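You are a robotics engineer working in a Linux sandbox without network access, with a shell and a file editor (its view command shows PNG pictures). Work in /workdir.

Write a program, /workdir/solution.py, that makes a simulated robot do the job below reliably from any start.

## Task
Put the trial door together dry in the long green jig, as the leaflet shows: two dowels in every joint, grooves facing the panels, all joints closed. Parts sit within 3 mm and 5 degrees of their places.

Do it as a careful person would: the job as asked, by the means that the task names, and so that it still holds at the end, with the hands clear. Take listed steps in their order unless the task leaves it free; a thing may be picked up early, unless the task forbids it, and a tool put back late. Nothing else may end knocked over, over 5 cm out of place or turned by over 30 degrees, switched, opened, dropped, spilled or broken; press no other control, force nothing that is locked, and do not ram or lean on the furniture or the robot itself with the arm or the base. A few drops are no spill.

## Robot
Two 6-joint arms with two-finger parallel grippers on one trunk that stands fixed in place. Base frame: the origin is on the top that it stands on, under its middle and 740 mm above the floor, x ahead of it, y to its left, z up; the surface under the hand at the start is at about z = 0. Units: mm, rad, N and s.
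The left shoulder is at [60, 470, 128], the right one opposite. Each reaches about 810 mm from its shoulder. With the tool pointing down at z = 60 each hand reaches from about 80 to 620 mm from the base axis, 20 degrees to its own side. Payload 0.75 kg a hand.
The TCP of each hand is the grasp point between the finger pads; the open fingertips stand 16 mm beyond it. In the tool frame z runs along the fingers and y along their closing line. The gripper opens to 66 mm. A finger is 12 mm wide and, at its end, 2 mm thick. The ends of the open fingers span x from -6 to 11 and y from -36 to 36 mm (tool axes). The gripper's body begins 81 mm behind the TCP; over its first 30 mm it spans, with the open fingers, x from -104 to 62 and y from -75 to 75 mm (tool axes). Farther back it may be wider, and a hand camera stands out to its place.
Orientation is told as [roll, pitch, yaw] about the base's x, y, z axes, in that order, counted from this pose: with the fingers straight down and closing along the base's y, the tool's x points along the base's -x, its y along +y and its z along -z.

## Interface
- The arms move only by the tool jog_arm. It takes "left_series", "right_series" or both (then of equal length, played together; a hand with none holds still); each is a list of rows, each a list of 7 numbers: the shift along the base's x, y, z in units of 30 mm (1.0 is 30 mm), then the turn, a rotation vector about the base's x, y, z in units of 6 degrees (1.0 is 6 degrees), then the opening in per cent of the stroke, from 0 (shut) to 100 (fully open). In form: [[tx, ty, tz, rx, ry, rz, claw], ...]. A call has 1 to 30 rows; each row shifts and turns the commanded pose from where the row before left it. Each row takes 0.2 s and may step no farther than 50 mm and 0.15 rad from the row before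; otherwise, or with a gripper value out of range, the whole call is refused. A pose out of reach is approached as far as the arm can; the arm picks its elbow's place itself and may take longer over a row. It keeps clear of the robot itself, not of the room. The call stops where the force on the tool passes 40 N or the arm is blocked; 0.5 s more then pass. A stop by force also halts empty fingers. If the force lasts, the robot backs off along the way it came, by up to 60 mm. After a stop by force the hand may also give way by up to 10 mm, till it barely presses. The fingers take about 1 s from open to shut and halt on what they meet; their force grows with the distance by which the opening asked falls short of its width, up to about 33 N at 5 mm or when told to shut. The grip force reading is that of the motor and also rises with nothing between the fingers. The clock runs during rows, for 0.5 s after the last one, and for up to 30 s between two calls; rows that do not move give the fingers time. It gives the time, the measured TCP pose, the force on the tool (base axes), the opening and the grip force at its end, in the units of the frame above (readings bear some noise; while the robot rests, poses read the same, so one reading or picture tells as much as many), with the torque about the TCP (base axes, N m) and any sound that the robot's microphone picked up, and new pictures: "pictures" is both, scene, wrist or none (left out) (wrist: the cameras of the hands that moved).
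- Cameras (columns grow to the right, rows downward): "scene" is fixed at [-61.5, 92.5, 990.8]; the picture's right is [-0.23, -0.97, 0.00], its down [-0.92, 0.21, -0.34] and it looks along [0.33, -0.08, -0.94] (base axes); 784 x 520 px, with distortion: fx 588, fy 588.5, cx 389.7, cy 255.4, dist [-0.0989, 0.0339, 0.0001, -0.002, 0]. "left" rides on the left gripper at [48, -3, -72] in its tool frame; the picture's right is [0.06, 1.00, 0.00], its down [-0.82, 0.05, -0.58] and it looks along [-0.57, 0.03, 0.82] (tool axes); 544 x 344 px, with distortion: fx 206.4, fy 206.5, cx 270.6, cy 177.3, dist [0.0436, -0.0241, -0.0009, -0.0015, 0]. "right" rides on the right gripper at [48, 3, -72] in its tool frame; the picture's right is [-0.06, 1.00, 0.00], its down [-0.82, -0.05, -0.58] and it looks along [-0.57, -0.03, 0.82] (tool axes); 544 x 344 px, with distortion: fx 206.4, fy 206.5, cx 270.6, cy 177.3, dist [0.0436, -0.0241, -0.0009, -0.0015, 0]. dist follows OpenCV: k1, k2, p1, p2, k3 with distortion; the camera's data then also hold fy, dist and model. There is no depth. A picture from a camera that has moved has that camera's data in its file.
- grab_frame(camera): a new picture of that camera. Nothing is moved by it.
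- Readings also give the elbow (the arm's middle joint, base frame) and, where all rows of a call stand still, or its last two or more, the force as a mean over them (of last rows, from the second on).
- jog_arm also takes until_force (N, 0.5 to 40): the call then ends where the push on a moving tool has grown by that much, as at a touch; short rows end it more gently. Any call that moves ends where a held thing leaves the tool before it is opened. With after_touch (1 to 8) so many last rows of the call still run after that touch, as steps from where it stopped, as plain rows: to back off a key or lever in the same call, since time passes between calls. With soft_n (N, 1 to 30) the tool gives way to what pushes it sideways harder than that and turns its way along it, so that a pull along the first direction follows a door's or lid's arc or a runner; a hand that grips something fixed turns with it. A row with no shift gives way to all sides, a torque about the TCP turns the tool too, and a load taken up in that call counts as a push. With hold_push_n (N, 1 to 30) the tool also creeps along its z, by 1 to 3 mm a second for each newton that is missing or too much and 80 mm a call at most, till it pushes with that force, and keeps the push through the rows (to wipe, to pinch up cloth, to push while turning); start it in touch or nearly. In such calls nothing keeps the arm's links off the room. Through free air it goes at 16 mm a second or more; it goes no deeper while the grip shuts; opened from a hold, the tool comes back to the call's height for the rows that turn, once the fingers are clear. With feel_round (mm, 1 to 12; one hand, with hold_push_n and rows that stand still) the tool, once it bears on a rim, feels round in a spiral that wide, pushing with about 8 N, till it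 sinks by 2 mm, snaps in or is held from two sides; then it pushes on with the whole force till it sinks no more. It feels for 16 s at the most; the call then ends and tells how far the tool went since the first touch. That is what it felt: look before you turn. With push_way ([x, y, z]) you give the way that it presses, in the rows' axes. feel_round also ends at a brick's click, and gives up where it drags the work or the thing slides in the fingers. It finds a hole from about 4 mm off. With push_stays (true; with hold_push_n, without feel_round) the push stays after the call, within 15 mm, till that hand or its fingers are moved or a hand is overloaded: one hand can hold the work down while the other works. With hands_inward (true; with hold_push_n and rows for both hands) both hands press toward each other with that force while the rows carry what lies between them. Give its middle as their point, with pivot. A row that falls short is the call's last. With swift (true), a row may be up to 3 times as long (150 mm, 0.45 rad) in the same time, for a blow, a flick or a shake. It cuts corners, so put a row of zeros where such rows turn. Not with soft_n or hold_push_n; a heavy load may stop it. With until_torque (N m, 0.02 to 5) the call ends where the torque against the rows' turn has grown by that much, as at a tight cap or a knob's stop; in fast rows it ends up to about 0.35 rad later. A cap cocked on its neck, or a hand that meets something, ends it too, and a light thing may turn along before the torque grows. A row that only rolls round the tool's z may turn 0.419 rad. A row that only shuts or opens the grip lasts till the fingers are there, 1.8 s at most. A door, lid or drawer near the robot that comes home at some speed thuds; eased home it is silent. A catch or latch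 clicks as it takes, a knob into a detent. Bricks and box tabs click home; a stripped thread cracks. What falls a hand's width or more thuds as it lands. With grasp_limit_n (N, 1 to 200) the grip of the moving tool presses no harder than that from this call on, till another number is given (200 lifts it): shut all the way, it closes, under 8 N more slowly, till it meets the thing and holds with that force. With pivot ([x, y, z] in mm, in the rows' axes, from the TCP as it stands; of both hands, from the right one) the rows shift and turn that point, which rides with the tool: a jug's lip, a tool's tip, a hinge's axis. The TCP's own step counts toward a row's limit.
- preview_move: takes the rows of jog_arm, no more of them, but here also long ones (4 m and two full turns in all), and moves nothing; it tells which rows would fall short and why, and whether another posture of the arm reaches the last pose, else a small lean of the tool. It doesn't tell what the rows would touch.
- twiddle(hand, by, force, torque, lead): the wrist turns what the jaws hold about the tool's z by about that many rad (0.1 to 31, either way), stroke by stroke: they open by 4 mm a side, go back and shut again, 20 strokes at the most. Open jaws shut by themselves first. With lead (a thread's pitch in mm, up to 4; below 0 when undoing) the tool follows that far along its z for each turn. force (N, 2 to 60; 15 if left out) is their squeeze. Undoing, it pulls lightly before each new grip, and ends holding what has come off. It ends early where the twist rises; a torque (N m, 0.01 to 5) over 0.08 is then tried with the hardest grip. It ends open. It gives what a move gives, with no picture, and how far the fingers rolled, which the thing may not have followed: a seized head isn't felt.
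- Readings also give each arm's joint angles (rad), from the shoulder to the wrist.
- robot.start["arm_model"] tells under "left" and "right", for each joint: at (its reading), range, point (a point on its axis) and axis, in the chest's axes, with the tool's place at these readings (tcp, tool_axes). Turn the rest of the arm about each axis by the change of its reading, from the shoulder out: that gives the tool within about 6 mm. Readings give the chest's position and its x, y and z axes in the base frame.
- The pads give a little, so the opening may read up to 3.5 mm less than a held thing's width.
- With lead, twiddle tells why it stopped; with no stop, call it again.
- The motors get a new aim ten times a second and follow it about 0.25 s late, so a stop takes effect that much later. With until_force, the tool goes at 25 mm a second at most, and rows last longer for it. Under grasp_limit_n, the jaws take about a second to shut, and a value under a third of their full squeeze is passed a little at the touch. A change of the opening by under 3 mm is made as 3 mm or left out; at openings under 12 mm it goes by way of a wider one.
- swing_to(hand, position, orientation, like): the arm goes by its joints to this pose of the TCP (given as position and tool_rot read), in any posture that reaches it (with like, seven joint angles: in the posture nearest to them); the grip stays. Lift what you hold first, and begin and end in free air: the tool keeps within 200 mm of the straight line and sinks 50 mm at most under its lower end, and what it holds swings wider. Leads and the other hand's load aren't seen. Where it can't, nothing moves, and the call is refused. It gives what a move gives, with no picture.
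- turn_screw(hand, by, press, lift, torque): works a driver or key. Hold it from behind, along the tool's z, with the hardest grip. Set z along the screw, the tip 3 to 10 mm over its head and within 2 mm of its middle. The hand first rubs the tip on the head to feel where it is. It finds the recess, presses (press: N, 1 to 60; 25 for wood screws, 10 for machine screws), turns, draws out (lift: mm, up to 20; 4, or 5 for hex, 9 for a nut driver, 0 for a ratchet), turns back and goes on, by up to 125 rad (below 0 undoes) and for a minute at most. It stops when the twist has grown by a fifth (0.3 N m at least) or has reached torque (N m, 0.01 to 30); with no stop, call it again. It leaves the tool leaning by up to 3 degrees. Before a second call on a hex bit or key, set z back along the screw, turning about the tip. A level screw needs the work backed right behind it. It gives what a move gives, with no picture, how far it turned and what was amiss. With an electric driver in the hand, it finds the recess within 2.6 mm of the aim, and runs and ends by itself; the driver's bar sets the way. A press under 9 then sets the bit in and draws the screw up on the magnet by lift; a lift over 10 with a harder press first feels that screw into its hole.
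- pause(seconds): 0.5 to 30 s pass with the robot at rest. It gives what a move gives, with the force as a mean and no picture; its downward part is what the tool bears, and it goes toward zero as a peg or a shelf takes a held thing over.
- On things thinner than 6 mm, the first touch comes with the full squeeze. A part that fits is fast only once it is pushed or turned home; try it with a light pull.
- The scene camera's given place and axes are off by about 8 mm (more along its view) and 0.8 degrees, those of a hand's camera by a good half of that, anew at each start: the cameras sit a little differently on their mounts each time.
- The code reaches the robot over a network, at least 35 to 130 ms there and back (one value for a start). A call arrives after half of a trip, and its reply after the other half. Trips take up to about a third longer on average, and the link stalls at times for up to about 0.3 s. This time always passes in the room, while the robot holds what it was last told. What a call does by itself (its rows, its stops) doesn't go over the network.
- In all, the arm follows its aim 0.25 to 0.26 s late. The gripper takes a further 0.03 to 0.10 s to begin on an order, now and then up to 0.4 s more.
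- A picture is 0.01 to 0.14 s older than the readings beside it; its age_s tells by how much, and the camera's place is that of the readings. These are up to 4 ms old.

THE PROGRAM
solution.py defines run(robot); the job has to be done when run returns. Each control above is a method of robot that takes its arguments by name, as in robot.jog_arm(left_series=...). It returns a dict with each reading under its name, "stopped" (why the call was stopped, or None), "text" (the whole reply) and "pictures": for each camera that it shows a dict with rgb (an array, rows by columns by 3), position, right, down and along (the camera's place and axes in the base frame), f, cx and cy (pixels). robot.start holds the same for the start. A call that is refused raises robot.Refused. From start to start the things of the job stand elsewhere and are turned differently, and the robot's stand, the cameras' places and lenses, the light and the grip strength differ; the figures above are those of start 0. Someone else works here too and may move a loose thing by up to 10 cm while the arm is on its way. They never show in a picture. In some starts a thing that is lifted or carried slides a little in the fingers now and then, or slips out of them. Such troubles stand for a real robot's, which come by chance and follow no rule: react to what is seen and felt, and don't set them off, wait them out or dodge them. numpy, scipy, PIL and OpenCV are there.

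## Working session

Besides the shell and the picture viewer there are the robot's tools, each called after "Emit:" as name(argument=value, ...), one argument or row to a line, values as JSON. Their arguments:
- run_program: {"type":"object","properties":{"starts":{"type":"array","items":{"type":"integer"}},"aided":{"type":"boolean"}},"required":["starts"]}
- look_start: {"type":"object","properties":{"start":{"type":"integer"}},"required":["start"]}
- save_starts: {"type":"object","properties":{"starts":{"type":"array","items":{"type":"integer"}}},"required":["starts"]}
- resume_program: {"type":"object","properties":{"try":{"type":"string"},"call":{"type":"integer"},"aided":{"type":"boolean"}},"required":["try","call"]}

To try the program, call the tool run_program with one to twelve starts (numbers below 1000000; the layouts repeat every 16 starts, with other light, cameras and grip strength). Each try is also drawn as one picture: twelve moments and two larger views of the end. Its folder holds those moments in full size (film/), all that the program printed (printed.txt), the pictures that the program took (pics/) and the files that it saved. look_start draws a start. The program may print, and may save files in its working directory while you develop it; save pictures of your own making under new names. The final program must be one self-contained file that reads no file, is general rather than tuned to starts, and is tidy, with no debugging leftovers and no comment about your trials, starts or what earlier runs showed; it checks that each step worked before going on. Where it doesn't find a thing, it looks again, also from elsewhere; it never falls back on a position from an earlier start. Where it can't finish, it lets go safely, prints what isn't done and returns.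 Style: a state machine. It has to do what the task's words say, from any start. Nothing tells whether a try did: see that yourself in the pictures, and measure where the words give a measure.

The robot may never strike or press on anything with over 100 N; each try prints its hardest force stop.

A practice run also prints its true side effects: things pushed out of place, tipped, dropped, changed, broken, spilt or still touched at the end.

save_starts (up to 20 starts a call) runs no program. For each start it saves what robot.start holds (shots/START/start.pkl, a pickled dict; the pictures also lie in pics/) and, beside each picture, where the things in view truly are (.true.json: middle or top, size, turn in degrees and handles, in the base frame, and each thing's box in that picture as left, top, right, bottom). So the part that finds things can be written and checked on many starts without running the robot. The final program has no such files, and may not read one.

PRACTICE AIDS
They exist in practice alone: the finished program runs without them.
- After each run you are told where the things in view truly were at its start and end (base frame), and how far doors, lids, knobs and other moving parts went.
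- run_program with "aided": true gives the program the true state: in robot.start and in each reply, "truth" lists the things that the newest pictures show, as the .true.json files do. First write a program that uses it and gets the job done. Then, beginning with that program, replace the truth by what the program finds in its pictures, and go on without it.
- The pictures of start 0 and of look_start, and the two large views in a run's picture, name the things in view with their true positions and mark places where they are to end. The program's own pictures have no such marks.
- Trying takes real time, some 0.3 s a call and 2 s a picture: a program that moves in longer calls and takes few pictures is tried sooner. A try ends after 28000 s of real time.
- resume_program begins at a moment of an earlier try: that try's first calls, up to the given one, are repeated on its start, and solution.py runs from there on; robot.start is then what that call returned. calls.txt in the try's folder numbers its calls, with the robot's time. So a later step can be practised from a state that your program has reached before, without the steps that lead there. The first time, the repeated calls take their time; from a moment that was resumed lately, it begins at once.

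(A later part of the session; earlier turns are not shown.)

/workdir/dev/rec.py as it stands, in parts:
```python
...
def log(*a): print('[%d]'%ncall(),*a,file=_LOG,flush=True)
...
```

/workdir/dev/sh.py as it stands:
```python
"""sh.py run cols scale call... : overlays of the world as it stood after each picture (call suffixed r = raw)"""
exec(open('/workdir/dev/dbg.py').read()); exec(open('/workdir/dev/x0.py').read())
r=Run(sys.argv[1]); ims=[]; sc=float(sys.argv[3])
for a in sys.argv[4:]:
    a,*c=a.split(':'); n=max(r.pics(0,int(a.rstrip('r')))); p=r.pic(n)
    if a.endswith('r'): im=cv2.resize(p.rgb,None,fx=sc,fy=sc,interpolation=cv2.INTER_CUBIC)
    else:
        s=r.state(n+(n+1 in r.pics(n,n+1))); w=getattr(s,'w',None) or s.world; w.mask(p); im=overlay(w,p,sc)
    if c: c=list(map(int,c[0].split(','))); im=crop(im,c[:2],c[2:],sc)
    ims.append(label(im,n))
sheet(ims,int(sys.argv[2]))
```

View /workdir/pics/a.png

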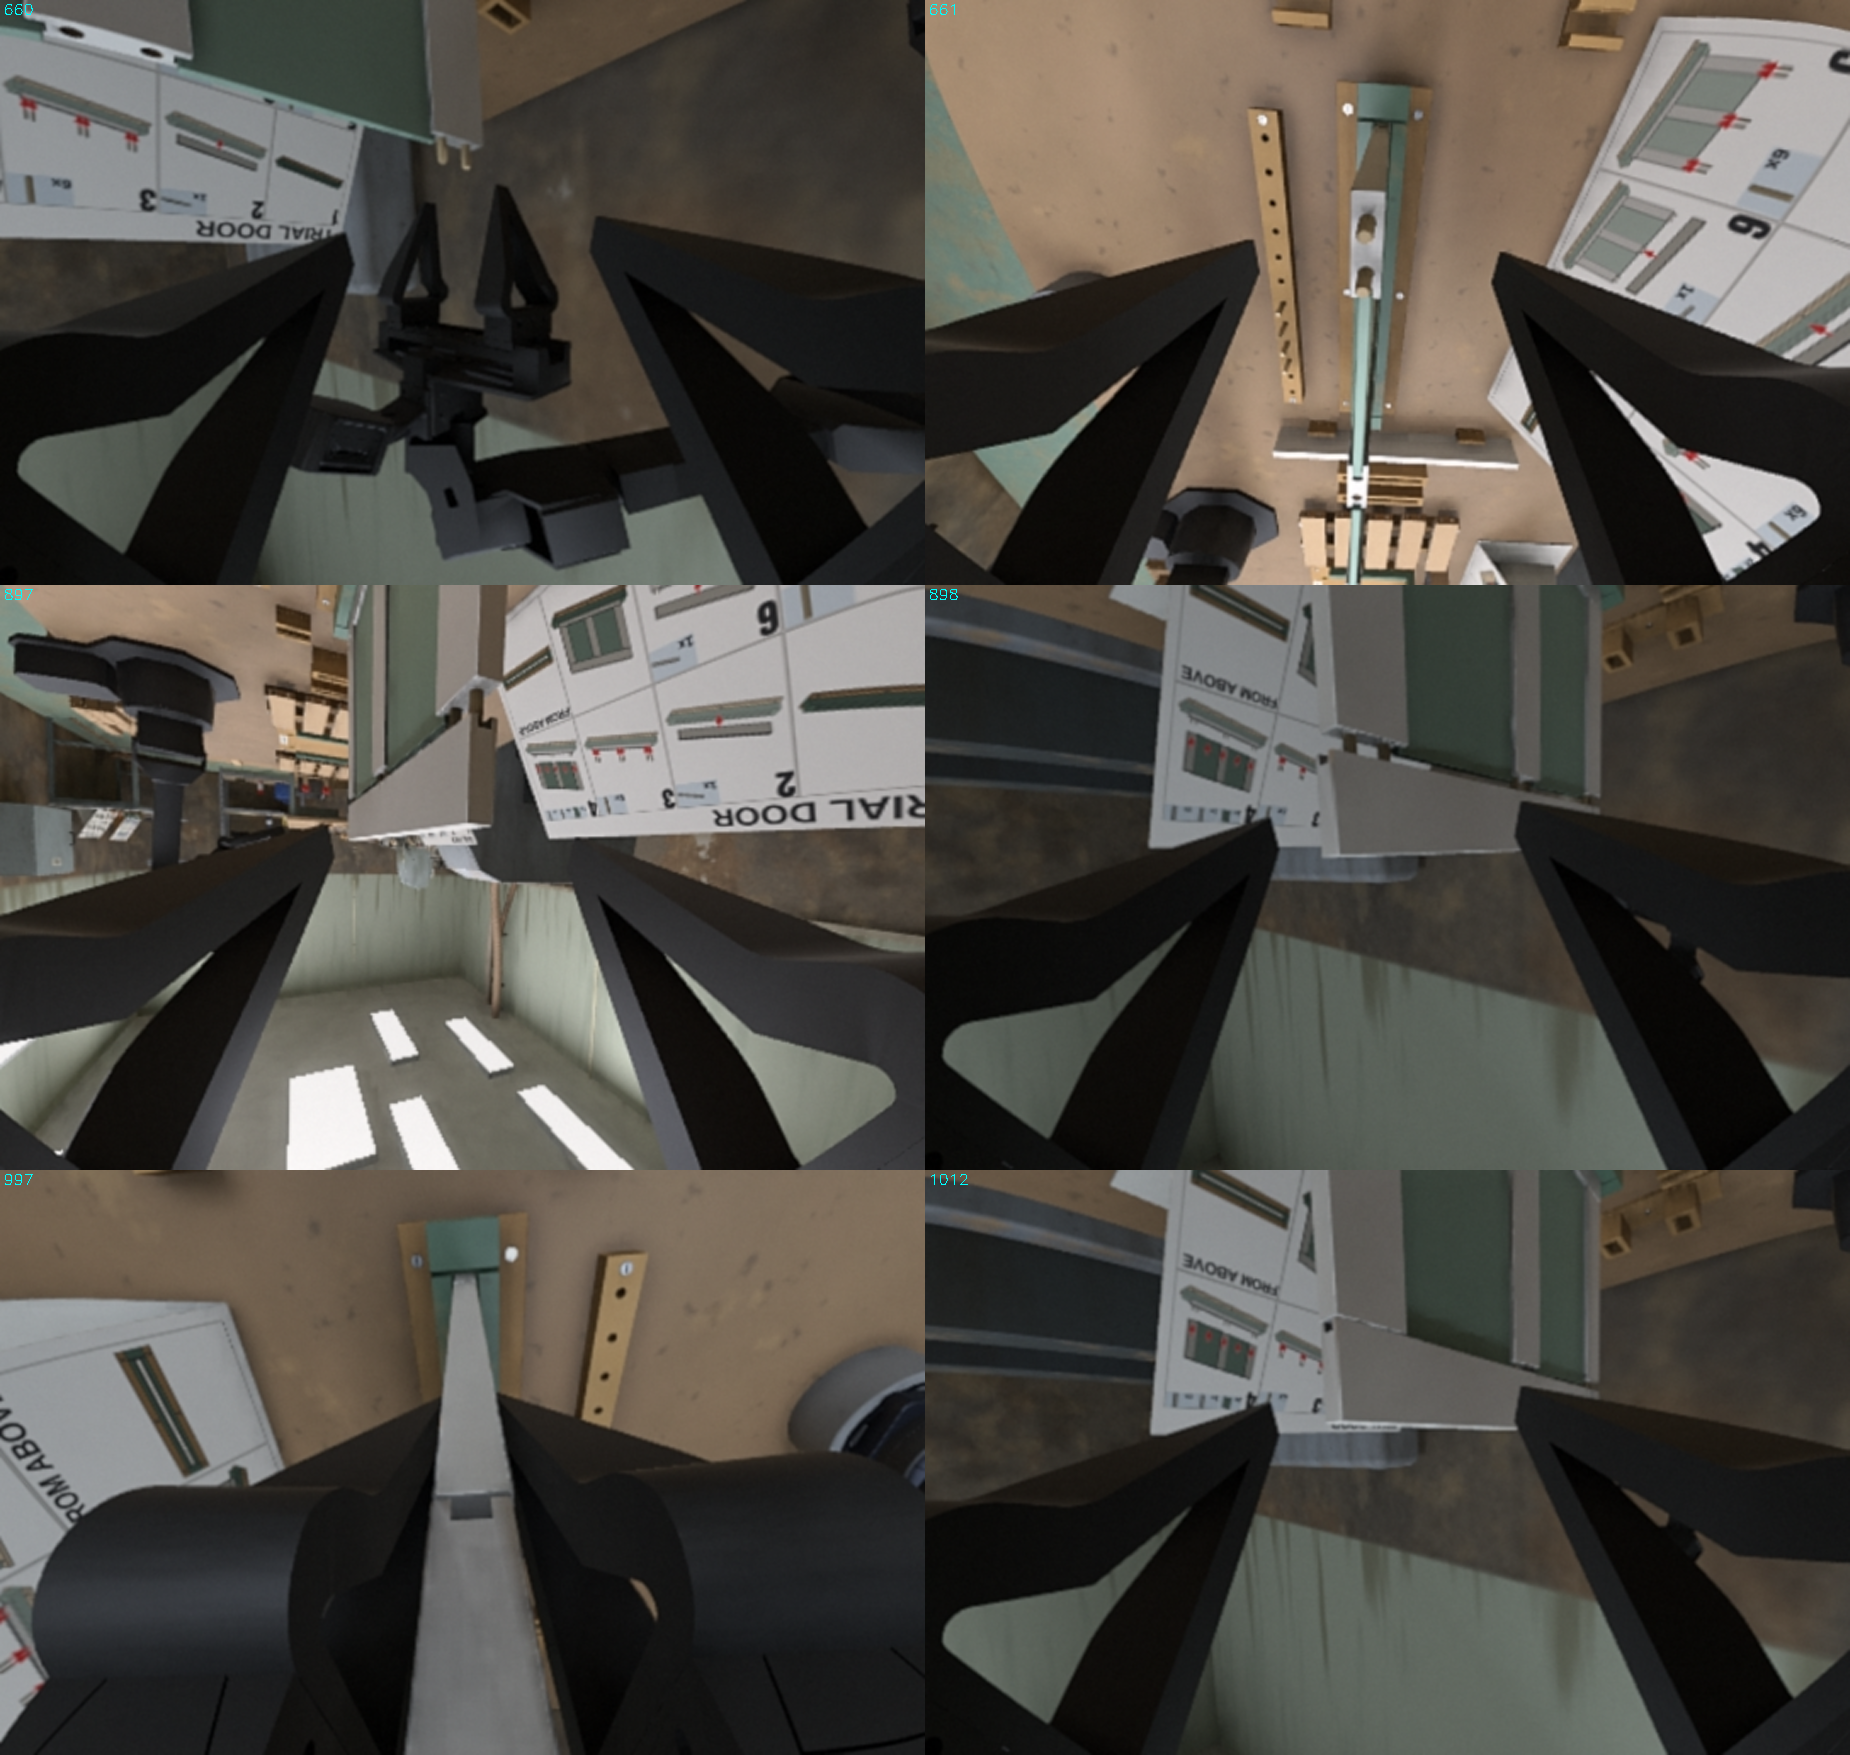

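```bash
cd /workdir && python3 dev/sh.py 053_start65 3 5 660r:270,80,60,60 897r:260,80,60,60 1011r:260,80,60,60 901r:272,130,60,60 1127r:260,80,60,60 891r:270,80,60,60
```

```text
(no output)
```

View /workdir/pics/a.png

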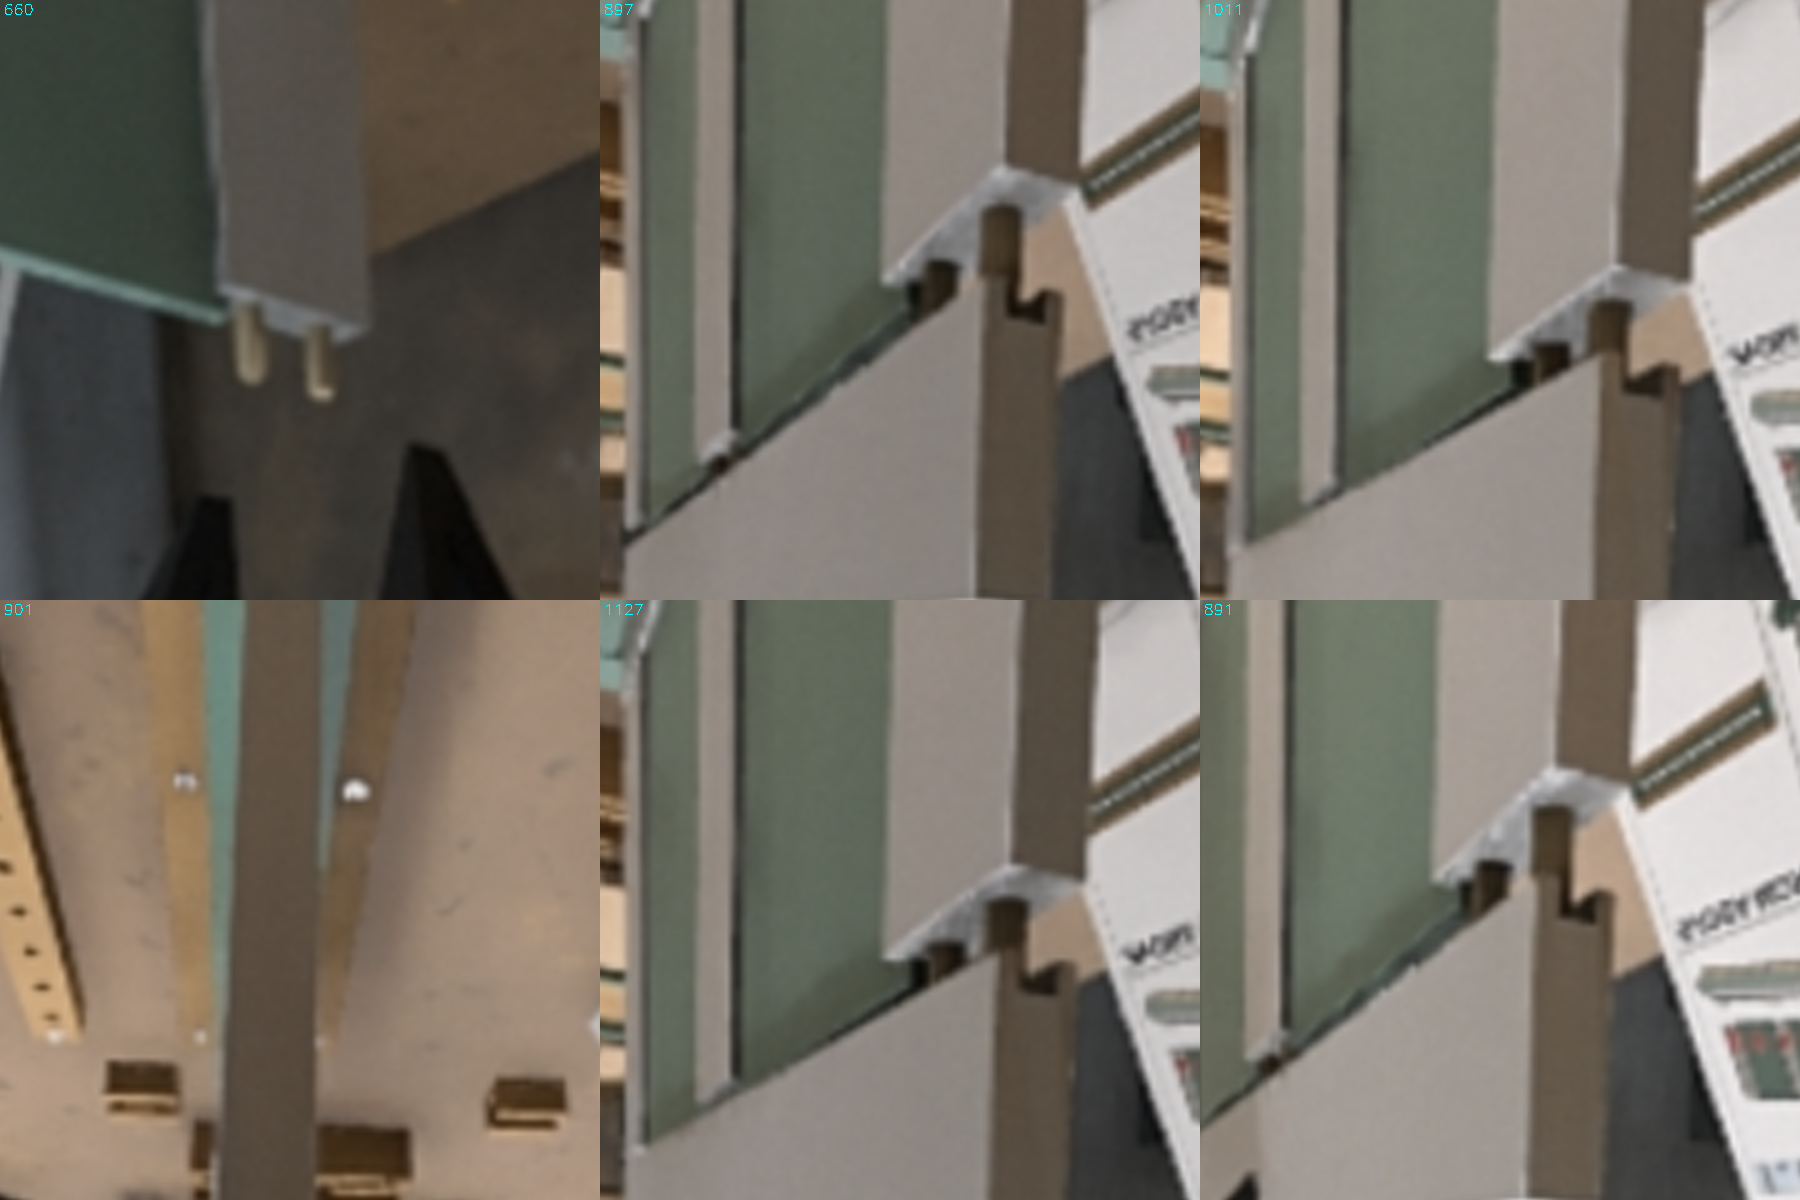

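```bash
cd /workdir && cat > dev/top.py <<'EOF'
import sys,re,glob
for pre in sys.argv[1:]:
  for d in sorted(glob.glob(f'/workdir/runs/{pre}_*')):
    L=open(d+'/log.txt').read().split('\n')
    i=[k for k,l in enumerate(L) if 'CHECKPOINT thread' in l]
    if not i: continue
    out=[];P=[]
    for l in L[i[0]:]:
        n=lambda s:[float(x) for x in re.findall(r'-?\d+\.?\d*',s)]
        if ' seen ' in l or 'RESULT' in l or 'threaded' in l:
            v=n(l[l.index(' [')+1:])[:6]; t=v[3]*2.65
            out.append('%s y%+.1f L%.1f M%.1f R%.1f'%('T' if 'thre' in l else 'S' if 'seen' in l else 'R',v[1],v[2]+t,v[2],v[2]-t))
        if ' press ' in l and 'CHECK' not in l and 'TROUBLE' not in l and len(P)<11:
            g=re.findall(r'\[([^\]]*)\]',l); P.append('%.1f/%.1f'%(n(g[2])[2],n(g[4])[2]))
    print(d[-11:],' | '.join(out[1:3])); print('     ',' '.join(P))
EOF
python3 dev/top.py 037 038 039 04? 05?
```

```text
040_start27 S y-0.6 L12.4 M9.9 R7.4 | R y-1.0 L12.3 M9.8 R7.4
      13.7/8.3 13.4/8.0 13.1/7.7 12.7/7.4 12.5/7.4 12.1/7.1 12.0/7.1 11.8/7.0 11.6/7.0 11.4/6.8 11.3/6.8
041_start34 S y+0.6 L12.0 M11.1 R10.2 | R y+0.0 L11.9 M11.6 R11.4
      11.3/9.5 9.7/7.3 8.6/4.5 7.0/2.4 6.3/0.8 4.7/0.7 3.0/0.7 2.0/0.6 1.9/0.7
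041_start39 S y-2.9 L7.5 M7.9 R8.4 | R y-1.5 L7.8 M7.3 R6.8
      15.3/8.2 14.2/7.5 12.2/5.9 8.7/5.2 5.9/2.9 4.2/0.9 3.9/0.7 3.1/0.6 3.4/0.4 3.2/0.4
041_start40 S y+1.1 L9.0 M9.1 R9.1 | R y+0.2 L8.5 M8.5 R8.4
      7.3/7.1 4.5/3.7 3.0/1.6 2.1/1.7 2.0/1.9 2.0/1.7 2.1/1.6
045_start50 S y+0.4 L11.5 M10.4 R9.3 | R y+0.4 L11.7 M11.8 R11.8
      11.7/9.8 9.1/7.3 6.3/5.5 3.0/1.8 1.9/0.7 1.9/0.7
045_start51 S y+0.8 L11.0 M10.3 R9.6 | R y+0.2 L10.6 M10.4 R10.3
      11.7/8.9 10.3/7.3 9.6/6.2 9.2/5.1 8.9/4.3 8.9/2.5 8.8/1.4 8.6/1.1 7.3/1.0 6.7/0.9 5.8/0.9
045_start52 S y+0.9 L12.8 M10.8 R8.7 | R y-0.1 L11.4 M10.0 R8.6
      12.6/8.6 12.3/7.3 12.1/7.1 11.7/6.5 11.1/5.3 10.2/3.8 9.4/1.6 9.0/1.5 8.1/1.4 7.7/1.4 4.8/1.2
045_start55 S y-1.2 L9.8 M9.1 R8.4 | R y-0.9 L9.5 M8.0 R6.4
      9.8/7.6 9.2/6.4 7.5/1.5 5.6/1.3 3.8/1.2 1.1/1.0 0.5/0.9 0.6/1.0
045_start56 S y+0.5 L8.4 M9.7 R11.1 | R y-0.3 L8.0 M9.1 R10.2
      8.1/8.0 6.2/5.1 4.7/1.7 2.9/1.2 1.5/1.0 1.2/1.1 1.2/1.0
045_start57 S y+1.3 L12.0 M10.3 R8.5 | R y+0.5 L11.4 M10.5 R9.6
      9.4/7.0 7.2/4.6 5.4/1.3 3.9/1.3 2.5/1.2 1.6/1.1 1.4/1.2
045_start60 S y+0.4 L10.6 M9.8 R9.0 | R y+0.4 L10.6 M9.9 R9.1
      12.0/7.9 11.4/6.4 10.6/4.4 10.1/0.8 9.4/0.6 6.9/0.8 2.4/0.5 2.0/0.6 1.9/0.5
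053_start61 S y+0.8 L13.8 M11.5 R9.2 | R y-0.4 L13.9 M11.0 R8.2
      13.3/8.2 11.1/7.9 9.9/7.8 9.7/7.5 9.5/7.2 8.4/6.2 5.9/4.8 4.4/2.5 2.6/1.1 1.7/1.0 1.8/1.1
053_start62 S y+0.2 L8.2 M8.7 R9.2 | R y+1.1 L8.4 M9.0 R9.6
      10.7/9.6 10.5/9.6 10.4/9.6 10.1/9.4 9.9/9.4 10.0/9.3 9.5/9.4 9.8/9.2 9.6/9.2 9.5/9.0 9.4/9.3
053_start63 S y-0.3 L12.0 M9.8 R7.6 | R y-0.7 L11.1 M9.2 R7.3
      13.0/7.9 12.2/6.7 11.7/4.9 10.5/1.8 9.6/1.5 7.8/1.7 5.8/1.6 3.9/1.6 2.8/1.4 1.8/1.2 1.9/1.2
053_start64 S y+1.1 L8.8 M8.3 R7.9 | R y+0.8 L8.6 M7.8 R7.0
      10.8/8.9 10.2/9.1 10.0/8.8 9.8/8.7 9.6/8.5 9.2/8.6 9.2/8.7 9.5/8.4 9.4/8.4 9.3/8.7 9.2/8.6
053_start65 S y+0.7 L13.1 M11.5 R9.9 | R y-2.1 L12.0 M11.2 R10.4
      12.6/10.8 11.4/10.8 10.2/10.7 9.8/10.6 9.7/10.5 9.5/10.3 9.3/9.8 9.3/9.9 9.5/9.9 9.5/9.8 9.4/1.8
053_start68 S y+0.3 L12.2 M11.0 R9.9 | R y-1.2 L10.2 M8.6 R7.0
      9.1/7.3 7.6/4.0 5.7/0.9 3.1/0.7 1.8/0.6 1.8/0.6
053_start69 S y+0.2 L12.1 M11.1 R10.0 | R y-1.1 L11.8 M11.0 R10.3
      12.6/10.4 11.8/10.3 10.7/10.3 9.4/10.3 7.3/10.2 5.9/9.3 3.0/1.3 1.8/1.1 1.2/1.3 1.2/1.2
053_start70 S y-0.2 L9.3 M9.3 R9.4 | R y+0.7 L9.3 M9.3 R9.4
      9.3/9.9 9.0/9.2 8.8/8.8 8.4/8.3 7.9/7.8 2.1/0.5 1.1/-0.2 1.0/-0.1
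053_start71 S y-0.4 L11.8 M9.4 R7.0 | R y-0.7 L11.7 M9.3 R6.9
      12.2/7.4 11.9/7.2 11.1/4.0 10.6/1.7 9.6/1.2 6.3/1.2 4.1/1.3 3.3/1.1 0.4/1.1 0.2/1.3
053_start74 S y+0.7 L13.5 M10.2 R6.8 | R y-0.6 L13.1 M9.9 R6.8
      13.1/8.0 10.5/7.7 8.0/6.7 6.9/5.5 4.7/3.9 1.8/1.0 1.0/0.8 0.9/0.6
```

```bash
cd /workdir && for s in 62 64 69; do echo == $s; awk '/CHECKPOINT lower top rail/{f=1} f' runs/053_start$s/log.txt | grep -v 'CHECKPOINT $\| look\|wider\|watch' | sed 's/  */ /g' | cut -c1-150; done
```

```text
== 62
[1044] CHECKPOINT lower top rail t=2394
[1045] lower [ 0.31 0.64 12.63 -0.4 1.13 0.05] [-1.01 -2.08 0.4 ]
[1046] lower () [ 0.4 0.87 8.99 -0.68 1.35 0.04] [1.17 0.91 8.08]
[1046] CHECKPOINT thread top rail t=2400
[1050] threaded [ 2.05 0.86 9.38 0.92 -0.55 -0.13] [-2.06 -4.17 2.46]
[1053] tops [array([ 1.47, -0.17, 0.01]), array([0.8 , 0.22, 0. ]), array([ 8.51, 0.04, -0.14])]
[1053] seen [ 1.88 0.19 8.71 -0.18 -0.44 -0.2 ]
[1053] CHECKPOINT release top rail t=2426
[1055] CHECKPOINT check top rail t=2431
[1059] RESULT top rail [-1.12 1.09 9.01 -0.23 -0.89 -0.32] 0.88 -1.3
[1059] CHECKPOINT press top rail t=2439
[1069] touch both (array([ 0.33, -0.25, 2.45]), array([ 3.57, -1.58, 15.24])) (array([-0.48, 0.34, 1.38]), array([5.78, 7.6 , 3.35]))
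[1072] press 10 [0. 1.6] l [-0.81 2.04 10.65] [-1. 1. 12.] r [ 1.79 -0.81 9.59] [ 1. -1. 10.]
[1075] press 14 [0. 1.6] l [-0.09 2.12 10.52] [-1. 3. 13.] r [ 0.97 -0.71 9.62] [-4. -8. 10.]
[1078] press 18 [0. 2.] l [ 0.26 2. 10.37] [ 0. 2. 23.] r [ 0.96 -0.85 9.62] [-3. -7. 14.]
[1081] press 21 [0. 2.4] l [ 1.28 1.57 10.14] [ 4. -1. 27.] r [ 1.85 -1.3 9.38] [ 1. -4. 21.]
[1084] press 24 [0. 2.8] l [0.63 1.8 9.86] [-1. 4. 18.] r [ 1.88 -0.92 9.44] [-1. -6. 20.]
[1087] press 27 [0. 3.2] l [0.87 1.51 9.97] [ 1. 3. 30.] r [ 1.67 -1.3 9.33] [-2. -9. 24.]
[1090] press 28 [0. 3.6] l [0.7 2.15 9.54] [ 1. 4. 25.] r [ 1.72 -0.6 9.41] [ 2. -6. 30.]
[1093] press 28 [0. 3.6] l [0.1 1.9 9.82] [-1. 5. 35.] r [ 1.41 -0.76 9.24] [ 1. -6. 25.]
[1096] press 28 [0. 3.6] l [-0.25 2.02 9.61] [-1. 5. 25.] r [ 1.2 -0.49 9.21] [ 1. -6. 26.]
[1099] press 28 [0. 3.6] l [-1.22 2.31 9.54] [-1. 4. 22.] r [ 1.1 -0.18 9.04] [ 0. -7. 29.]
[1102] press 28 [0. 3.6] l [-0.49 1.97 9.39] [ 1. 3. 24.] r [ 0.69 -0.4 9.34] [ -4. -11. 22.]
[1105] press 28 [0. 3.6] l [-1.31 2.01 9.24] [-2. 4. 22.] r [ 0.73 -0.08 9.45] [-0. -6. 25.]
[1108] press 28 [0. 3.6] l [-0.16 1.69 9.33] [ 0. 2. 23.] r [ 1.23 -0.39 9.15] [ 0. -6. 29.]
[1111] press 28 [0. 3.6] l [-0.5 1.23 9.1 ] [-2. 4. 22.] r [ 0.03 -0.32 9.21] [-0. -5. 26.]
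[1114] press 28 [0. 3.6] l [0.49 0.93 5.88] [-2. 5. 19.] r [ 0.45 -0.73 9.13] [ 0. -7. 31.]
[1117] press 28 [0. 1.6] l [1.47 0.95 5.69] [ 3. 1. 30.] r [ 2.31 -0.71 5.52] [-2. -9. 20.]
[1120] press 28 [0. 1.6] l [0.97 0.68 5.56] [ 2. 2. 26.] r [ 1.71 -1.05 4.71] [ 2. -5. 30.]
[1123] press 28 [0. 1.6] l [0.13 0.75 1.9 ] [ 1. 3. 21.] r [ 2.01 -0.66 1. ] [ -4. -13. 16.]
[1126] press 28 [0. 1.6] l [0.79 0.33 1.52] [ 3. -0. 30.] r [ 2.78 -0.91 0.49] [ -1. -10. 27.]
[1129] press 28 [0. 1.6] l [-0.07 0.5 1.57] [ 3. 1. 31.] r [ 1.79 -1.01 0.47] [ 0. -7. 27.]
[1133] left at [-0.32 0.47 2.02] 12.6
[1135] left at [ 1.21 -0.36 0.57] 12.9
[1139] CHECKPOINT check top rail t=2611
[1143] RESULT top rail [ 0.05 0.65 -0.41 -0.17 0.14 -0.22] 0.85 -0.1
[1143] CHECKPOINT choose top rail t=2620
[1143] CHECKPOINT inspect top rail t=2620
[1148] CHECKPOINT retire top rail t=2639
[1152] CHECKPOINT report top rail t=2666
[1152] real 3614.398329973221
== 64
[1048] CHECKPOINT lower top rail t=2395
[1049] lower [-0.17 1.07 11.18 -0.15 0.76 -0.04] [-1.56 -1.49 0.7 ]
[1050] lower () [ 0.07 1.43 8.93 -0.34 0.91 -0.03] [1.92 0.97 9.6 ]
[1050] CHECKPOINT thread top rail t=2400
[1054] threaded [-0.56 1.04 9.07 0.68 -0.38 0.09] [-3.14 -4.84 0.97]
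[1057] tops [array([ 3.1 , 0.16, -0.02]), array([-1.18, 0.47, -0.07]), array([-0.67, -0.46, 0.13])]
[1057] seen [-0.78 1.12 8.33 0.16 -0.28 0.07]
[1057] CHECKPOINT release top rail t=2426
[1059] CHECKPOINT check top rail t=2432
[1063] RESULT top rail [-1.6 0.84 7.84 0.3 -0.77 -0.27] 0.75 -1.9
[1063] CHECKPOINT press top rail t=2440
[1073] touch both (array([ 0.08, -1.54, 2.47]), array([ 5.28, -7.35, 3.84])) (array([ 1.15, -0.04, 3.29]), array([ 2.76, 2.88, 14.05]))
[1076] press 10 [0. 1.6] l [ 0.7 0.52 10.75] [-1. 2. 7.] r [-0.16 -0.03 8.93] [ 1. 1. 15.]
[1079] press 14 [0. 2.] l [ 0.48 0.38 10.25] [-1. 2. 13.] r [-0.1 -0.14 9.05] [-2. -2. 15.]
[1082] press 18 [0. 2.4] l [0.79 0.5 9.98] [ 1. -0. 18.] r [0.71 0.02 8.77] [ 1. 0. 20.]
[1085] press 21 [0. 2.8] l [1.85 0.5 9.79] [ 2. -1. 20.] r [ 1.17 -0.12 8.66] [ 3. 1. 24.]
[1088] press 24 [0. 3.2] l [0.69 0.59 9.64] [ 1. -0. 21.] r [ 0.79 -0.03 8.51] [ 3. 0. 26.]
[1091] press 27 [0. 3.6] l [1.58 0.47 9.2 ] [ 2. -1. 27.] r [ 0.03 -0.33 8.56] [-0. -3. 28.]
[1094] press 28 [0. 3.6] l [-0.09 0.15 9.2 ] [ 0. -0. 26.] r [-0.5 -0.49 8.69] [-2. -4. 28.]
[1097] press 28 [0. 3.6] l [0.38 0.42 9.46] [ 0. 2. 23.] r [ 1.16 -0.28 8.45] [ 3. -0. 30.]
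[1100] press 28 [0. 3.6] l [1.58 0.18 9.43] [ 2. 2. 24.] r [-0.21 -0.59 8.43] [-1. -4. 30.]
[1103] press 28 [0. 3.6] l [ 0.28 -0.02 9.27] [ 1. -0. 26.] r [ 0.19 -0.51 8.68] [ 0. -3. 26.]
[1106] press 28 [0. 3.6] l [1.64 0.36 9.25] [ 1. -0. 25.] r [ 0.27 -0.31 8.58] [-1. -4. 26.]
[1109] press 28 [0. 3.6] l [1.09 0.06 9.22] [-0. 2. 23.] r [ 0.57 -0.71 8.57] [ 1. -4. 29.]
[1112] press 28 [0. 3.6] l [1.23 0.1 9.43] [ 1. 0. 25.] r [ 0.09 -0.57 8.7 ] [-2. -5. 26.]
[1115] press 28 [0. 3.6] l [0.86 0.12 9.36] [-2. 4. 22.] r [ 0.27 -0.57 8.45] [ 1. -3. 29.]
[1118] press 28 [0. 3.6] l [1.67 0.31 8.88] [ 1. 1. 22.] r [ 1.16 -0.61 8.34] [-1. -5. 24.]
[1121] press 28 [0. 3.6] l [ 2.27 -0.26 8.47] [ 2. -0. 28.] r [ 1. -1.2 8.11] [ 1. -5. 28.]
[1124] press 28 [0. 3.6] l [ 4.28 -0.3 1.17] [ 2. 1. 20.] r [ 0.62 -0.91 8.15] [-1. -6. 26.]
[1127] press 28 [0. 1.6] l [2.55 0.38 1.44] [ 0. 3. 19.] r [ 0.61 -0.44 8.24] [-1. -6. 27.]
[1130] press 28 [0. 2.] l [2.12 0.29 1.35] [-0. 3. 20.] r [-0.26 -0.63 8.19] [-3. -7. 23.]
[1133] press 28 [0. 2.4] l [ 1.81 -0.07 1.46] [-0. 1. 20.] r [2.43 0.03 0.92] [ 1. -4. 18.]
[1136] press 28 [0. 1.6] l [ 2.17 -0.06 1.53] [ 3. -3. 32.] r [ 1.11 -0.16 0.46] [ 3. -4. 30.]
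[1139] press 28 [0. 1.6] l [2.23 0.14 1.57] [ 1. -0. 30.] r [1.06 0.08 0.43] [ 1. -4. 29.]
[1143] left at [ 1.24 -0.01 2.07] 13.2
[1145] left at [ 1.25 -0.05 0.6 ] 13.2
[1149] CHECKPOINT check top rail t=2622
[1153] RESULT top rail [-0.51 -0.58 -0.9 0.09 0.01 -0.34] 0.76 -1.0
[1153] CHECKPOINT choose top rail t=2631
[1153] CHECKPOINT inspect top rail t=2631
[1158] CHECKPOINT retire top rail t=2648
[1162] CHECKPOINT report top rail t=2674
[1162] real 3603.509042739868
== 69
[968] CHECKPOINT lower top rail t=2366
[969] lower [ 1.62 -0.05 11.79 -0.38 0.3 -0.14] [-4.05 -6.92 -1.69]
[970] lower () [ 2.2 0.45 10.61 -0.28 0.36 -0.13] [ 1.6 0.91 11.49]
[970] CHECKPOINT thread top rail t=2372
[974] threaded [-0.41 1.19 10.58 0.81 -0.4 -0.02] [-3.54 -6.06 2.68]
[977] tops [array([ 1.1 , -0.03, -0.02]), array([0.76, 0.06, 0.11]), array([ 0.25, 0.17, -0.08])]
[977] seen [ 0.1 0.23 11.05 0.41 -0.35 -0.11]
[977] CHECKPOINT release top rail t=2398
[979] CHECKPOINT check top rail t=2404
[983] RESULT top rail [ 0.39 -1.13 11.03 0.28 -0.1 -0.11] 0.87 0.4
[983] CHECKPOINT press top rail t=2412
[993] touch both (array([0.21, 0.89, 1.57]), array([0.81, 1.29, 8.64])) (array([0.08, 0.04, 0.68]), array([4.46, 3.53, 7.95]))
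[996] press 10 [0. 1.6] l [ 0.34 0.58 12.6 ] [ 0. -0. 8.] r [ 0.26 -0.1 10.37] [-3. -4. 9.]
[999] press 14 [0. 1.6] l [ 0.59 0.51 11.85] [ 4. -4. 17.] r [ 0.09 -0.38 10.35] [-1. -2. 14.]
[1002] press 18 [0. 1.6] l [ 0.15 0.72 10.73] [ 2. -1. 16.] r [-0.05 -0.02 10.35] [-1. -2. 19.]
[1005] press 21 [0. 1.6] l [0.16 0.8 9.37] [ 1. -1. 18.] r [-0.07 0.03 10.33] [-2. -3. 21.]
[1008] press 24 [0. 1.6] l [-0.07 1.02 7.33] [-1. 1. 18.] r [-0.09 0.41 10.25] [-1. -1. 25.]
[1011] press 27 [0. 1.6] l [0.38 1.15 5.91] [ 0. 1. 21.] r [-0.01 0.31 9.27] [ 0. -1. 26.]
[1014] press 28 [0. 1.6] l [0.02 1.19 3. ] [ 0. 1. 18.] r [1.05 0.76 1.32] [ 0. -1. 21.]
[1017] press 28 [0. 1.6] l [0.78 1.01 1.83] [ 0. 1. 25.] r [0.77 0.54 1.11] [-0. -2. 31.]
[1020] press 28 [0. 1.6] l [0.07 1.01 1.25] [-1. 2. 25.] r [0.28 0.53 1.27] [ 2. 1. 34.]
[1023] press 28 [0. 1.6] l [0.37 1.01 1.25] [ 4. -3. 32.] r [0.18 0.4 1.18] [ 2. 1. 35.]
[1027] left at [0.16 0.67 1.83] 13.4
[1029] left at [-0.18 -0.07 1.58] 13.4
[1033] CHECKPOINT check top rail t=2519
[1037] RESULT top rail [ 0.9 0.07 0.68 -0.13 0.36 0.03] 0.86 0.8
[1037] CHECKPOINT choose top rail t=2528
[1037] CHECKPOINT inspect top rail t=2528
[1042] CHECKPOINT retire top rail t=2546
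[1046] CHECKPOINT report top rail t=2571
[1046] real 3362.2862589359283
```

```bash
cd /workdir && dev/lq 053_start66 280 800 | cut -c1-125
```

```text
[283] held [ 0.21 2.18 0.84 0.32 -0.24 -0. ]
[286] align [-0.67 0.11 0.01 -0.88 1.01 -0.07]
[291] align [-0.33 -0.02 0.01 -0.88 0.89 -0.08]
[292] lower [ 0.12 0.27 12.51 -0.63 0.76 -0.14] [-2.41 -2.91 1.38]
[293] lower () [ 0.11 0.39 11.49 -0.62 0.76 -0.14] [0.91 0.3 6.91]
[305] touch right 3.0 0.0 [-0.31 0.46 1.92]
[306] press 10 [0.8 1.1] r [-0.88 0.77 8.09] [0. 0. 8.]
[307] press 14 [0.8 1.1] r [-1.19 0.64 2.06] [-0. -1. 9.]
[308] press 18 [0.8 1.1] r [-0.51 0.62 1.2 ] [-0. 0. 22.]
[309] press 18 [0.8 1.1] r [-0.17 0.58 1.2 ] [ 0. 0. 22.]
[311] left at [-0.56 0.46 1.88] 0.0
[313] RESULT dowel under the right stile [0. 0. 0. 0. 0. 0.] 0.84 0.2
[320] ## hoist right stile t=763
[323] held 55 [ 0. -0.14 -0.06 0. -0. -0. ]
[330] held [ 0.23 0.88 0.35 0.16 -0.12 -0.01]
[335] align [ 0. 0.24 -0.5 0.28 0.46 0.23]
[336] lower [ 0.21 0.63 17.71 0.45 0.54 0.27] [-1.9 3.54 1.08]
[337] lower () [ 0.98 -0.2 16.48 0.32 0.51 0.31] [ 1.92 -2.15 9.27]
[338] pushed [ 0.35 0.93 12.16 0.11 -0.1 -0.05] [ 0.05 0.62 12.15] [ 5.8 -8.83 13.88]
[339] pushed [-0.61 0.16 11.34 -0.05 -0.19 -0.16] [-1.17 0.3 11.33] [-0.78 1.13 9.54]
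[342] seen [ 0.38 0.81 12.36 -0.02 -0.37 -0.16]
[346] RESULT right stile [-0.06 1.12 13.25 -0.33 -0.02 -0.26] 0.89 -0.1
[357] touch right 3.0 6.8 [-0.05 -1.23 0.41]
[358] press 10 [0. 1.6] r [-0.58 0.56 12.11] [-0. -2. 13.]
[359] press 14 [0. 1.6] r [-0.91 0.02 11.27] [-3. -4. 13.]
[360] press 18 [0. 1.6] r [-0.52 0.94 7.5 ] [-3. -4. 13.]
[361] press 21 [0. 1.6] r [0.28 0.59 0.87] [-4. -5. 12.]
[362] press 21 [0. 1.6] r [0.03 1.09 0.13] [ 0. -1. 24.]
[363] press 21 [0. 1.6] r [-0.33 0.42 0.13] [-3. -4. 20.]
[365] left at [-1.07 0.82 0.89] 6.8
[369] RESULT right stile [-0.39 0.64 0.49 -0.21 -0.12 0.16] 0.8 -0.4
[375] ## hoist right panel t=915
[378] held 55 [-0.04 -0.46 0.6 -0.21 0.01 0.06]
[385] held [ 0.18 -0.01 0.41 -0.04 -0.06 -0.05]
[389] align [-1.35 -1.47 -1.61 -0.66 0.46 -0.22]
[393] align [ 0.94 1.02 0.79 -0.19 0.03 -0.09]
[396] slid blind [-1.26 -1.98 36.5 -3.34 0.16 0.52] [4.98 9.88 2.38]
[398] slid [-1.4 1.2 35.11 -2.36 0.2 0.6 ] aside 1.2 7.3
[398] ## zip right panel t=964
[399] slid blind [-0.89 -1.16 35.66 -0.98 0.08 0.33] [2.63 6.24 0.09]
[401] slid [-1.36 0.77 34.77 -0.63 0.17 0.35] aside 0.8 2.4
[405] wider 118.0 5 0.79
[405] align [-0.94 -0.02 0.76 -0.8 0.23 0.12]
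[406] lower [-0.96 -0.29 4.85 -1.71 0.18 0.26] [-0.89 -2.05 3.33]
[407] lower () [-0.11 0.78 3.83 -1.62 0.15 0.04] [-0.51 -1.42 6.85]
[408] lower (1.2, 1.2, 0.0) [ 1.07 2.54 2.49 -1.54 0.03 -0.05] [ 1.19 -0.36 8.4 ]
[409] pushed [-0.99 1.38 0.62 0.04 0.02 -0.07] [-0.89 2.28 0.62] [-0.05 0.2 5.04]
[410] pushed [ 0.49 0.54 -0.16 0.16 -0.12 -0.19] [ 0.17 1.09 -0.16] [ 0.01 -0.98 6.82]
[413] seen [ 0.31 -1.38 1.13 -0.48 -0.17 -0.16]
[417] wider 118.0 5 0.95
[417] RESULT right panel [ 0.51 0.11 1.37 -0.45 0.15 0.08] 0.95 0.8
[428] ## hoist muntin t=1038
[431] held 55 [ 0.03 -2.23 -0.14 -0.33 -0.01 0.2 ]
[438] held [-0.08 -2.65 -0.19 -0.42 0.03 0.09]
[448] align [-0.7 0.46 -2.62 -0.14 0.01 -0.37]
[451] align [-0.3 0.55 -0.58 -0.32 -0.11 -0.45]
[454] slid blind [ 1.43 -3.47 28.18 -3.54 -0.13 0.27] [-4.84 8.5 -4.5 ]
[456] wider 118.0 25 0.95
[456] slid [ 1.16 0.75 27.16 -1.96 -0.06 0.23] aside 0.7 5.9
[466] align [-0.12 -0.27 -1.31 -0.16 0.1 -0.77]
[467] lower [-0.31 -0.63 21.47 -2.03 -0.05 -0.75] [ 1.54 -2.35 5.01]
[468] lower () [-0.01 0.71 18.07 -1.64 0.03 -0.77] [ 0.45 -0.84 6.23]
[469] pushed [ 1.04 3.14 14.04 0.44 -0.18 0.11] [ 0.51 1.96 14.05] [-1.07 0.89 5.37]
[470] pushed [ 0.02 0.69 10.8 0.16 -0.01 0.18] [-0.06 0.25 10.8 ] [ 3.06 -4.91 10.36]
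[471] pushed [ 0.06 1.03 7.85 0.15 -0.07 0.08] [-0.16 0.64 7.86] [ 4.97 -7.64 14.85]
[474] seen [ 0.09 -0.29 8.59 -0.24 -0.08 0.02]
[478] RESULT muntin [-0.19 0.6 8.61 -0.19 -0.09 0.03] 0.82 -0.1
[481] touch left 8.0 6.2 [-0.38 -0.04 0.73]
[482] press 10 [0. 1.6] l [ 0.39 -0.49 3.48] [-1. 3. 8.]
[483] press 10 [0. 1.6] l [ 0.68 -0.9 0.45] [ 3. -3. 13.]
[484] press 14 [0. 1.6] l [-1.26 -0.3 0.41] [ 0. -1. 12.]
[485] press 18 [0. 1.6] l [ 0.26 -0.62 0.38] [-2. 3. 21.]
[487] left at [ 1.36 -0.22 1. ] 6.2
[491] RESULT muntin [ 0.32 -0.12 0.14 0.03 0.09 0.01] 0.72 0.5
[502] ## hoist left panel t=1214
[505] held 55 [-0.01 2.15 -0.28 0.67 0.01 -0. ]
[512] held [-0.21 0.12 0.06 0.12 0.08 -0.01]
[515] align [-1.12 0.07 -0.96 -0.63 0.43 0. ]
[520] align [-0.18 0.31 -1.02 -0.36 0.31 -0.1 ]
[523] slid blind [-0.54 -2.22 35.85 -3.22 0.03 -0.14] [ 8.74 14.89 5.06]
[525] slid [-0.2 2.48 33.86 -1.56 -0.01 -0.05] aside 2.5 6.5
[525] ## zip left panel t=1267
[526] slid blind [-1.22 -3. 36.01 -1.1 0.19 0.07] [-1.84 -1.45 -5.42]
[528] slid [-1.39 3.32 34.32 1.01 0.21 0.12] aside 3.3 0.7
[529] slid blind [-0.06 0.99 35.47 -1. 0.09 -0.16] [-4.88 -8.18 -5.54]
[531] slid [-0.56 4.11 34.4 0.31 0.13 -0.08] aside 4.1 3.3
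[532] slid blind [-0.09 3.49 33.33 -1.01 0.17 0.02] [3.11 5.02 3.92]
[534] slid [-0.03 4.81 32.06 -0.28 0.17 0.07] aside 4.8 5.5
[534] TROUBLE zip the panel does not find the groove
[534] ## back_off left panel t=1290
[539] wider 118.0 25 0.71
[539] held [-2.43 15.29 2.54 7.18 0.75 -0.08]
[548] wider 118.0 5 0.75
[548] align [-3.26 -2.17 -3.31 -0.17 -0.01 0.36]
[556] wider 42.0 25 0.29
[556] wider 118.0 5 0.61
[556] align [-2.9 4.04 -1.7 2.14 -0.24 0.23]
[566] wider 42.0 25 0.58
[566] wider 118.0 5 0.52
[566] align [-3.8 2.72 -6.34 2.83 -0.29 0.33]
[576] wider 42.0 25 0.34
[576] wider 118.0 25 0.68
[576] align [-4.23 16.42 -9.85 9.49 -0.69 0.03]
[586] wider 118.0 25 0.61
[586] align [ -3.91 5.53 -19.26 8.55 -2.65 0.8 ]
[586] TROUBLE slide the part cannot be brought into line
[586] ## back_off left panel t=1389
[591] wider 42.0 5 0.34
[591] wider 118.0 25 0.21
[591] held [-1.25 61.08 22.81 23.92 0.39 -0.08]
[607] wider 42.0 5 0.48
[607] align [ -2.05 -1.34 -21.46 9.19 -4.74 0.64]
[625] wider 42.0 25 0.38
[625] wider 118.0 25 0.36
[625] align [ -6.98 -27.18 -19.27 5.9 -4.06 1.04]
[643] align [-10.65 -29.22 -32.65 4.53 -3.23 1.02]
[661] align [ -9.5 -16.15 -34.23 9.02 -3.13 1.38]
[679] wider 118.0 25 0.26
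[679] align [-13.67 -41.53 -31.29 5.73 -3.19 1.37]
[679] TROUBLE slide the part cannot be brought into line
[679] ## back_off left panel t=1768
[679] ## zip left panel t=1768
[683] slid blind [-14.4 -40.05 8.06 -0.04 -0.89 0.05] [ 7.07 14.2 14.31]
[685] slid [-17.81 -40.2 7.61 -0.2 -0.52 0.13] aside -40.2 -39.7
[697] wider 42.0 25 0.34
[697] align [-2.88 -0.05 -1.54 6.58 -1.73 0.27]
[707] wider 118.0 25 0.73
[707] align [-0.83 -0.01 -0.18 6.58 -2.75 0.02]
[717] align [ 0.02 -0. -1.33 6. -2.98 -0.01]
[727] wider 42.0 5 0.39
[727] align [-1.6 -0.03 -1.89 5.7 -2.59 0.03]
[737] wider 118.0 5 0.81
[737] align [ 0.29 0. -1.81 5.08 -2.66 -0.31]
[738] lower [ 5.25 2.84 7.27 7.3 -2.87 -0.37] [-1.18 -2.65 3.75]
[739] lower () [10.03 6.16 5.86 8.01 -2.85 -0.36] [ 0.84 0.89 11.56]
[740] lower (1.2, 1.2, 0.0) [ 8.94 14.27 7.29 9.2 -2.78 -0.18] [-1.68 -0.17 10.86]
[740] TROUBLE lower the part does not enter
[740] ## lift left panel t=1951
[744] wider 118.0 25 0.82
[754] wider 118.0 5 0.7
[754] align [-2.19 -0.04 -5.28 2.3 -0.67 -0.18]
[764] wider 118.0 25 0.74
[764] align [-0.04 -0.01 -5.44 1.85 -1.81 0.11]
[774] align [-0.22 -0.01 -6.26 1.8 -1.43 -0.21]
[784] align [-1.21 -0.03 -4.08 2.38 -0.95 -0.06]
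[794] align [-0.63 -0.02 -5.19 2.24 -1.12 -0.1 ]
[795] lower [ 2.25 2.69 3.4 4.29 -1.64 -0.01] [-1.91 -3.74 1.09]
[796] lower () [ 2.39 5.6 2.9 4.65 -1.76 0.08] [-3.43 -5.23 5.39]
[797] pushed [ -7.43 -11.3 1.55 1.6 -0.75 0.39] [ -9.62 -14.43 1.18] [-1.77 -0.19 12.28]
[798] pushed [ -7.84 -12.16 2.43 1.53 -0.79 0.55] [-10.12 -15.11 2.07] [-1.3 -1.6 11.19]
[799] pushed [ -7.52 -11.96 1.3 1.55 -0.67 0.76] [ -9.43 -14.99 0.95] [ 0.33 1.96 12.52]
```

```bash
cd /workdir && python3 dev/sh.py 053_start66 3 1.2 519r 524r 527r 533r 538r 547r 565r 585r 590r 525r 539r 566r
```

```text
(no output)
```

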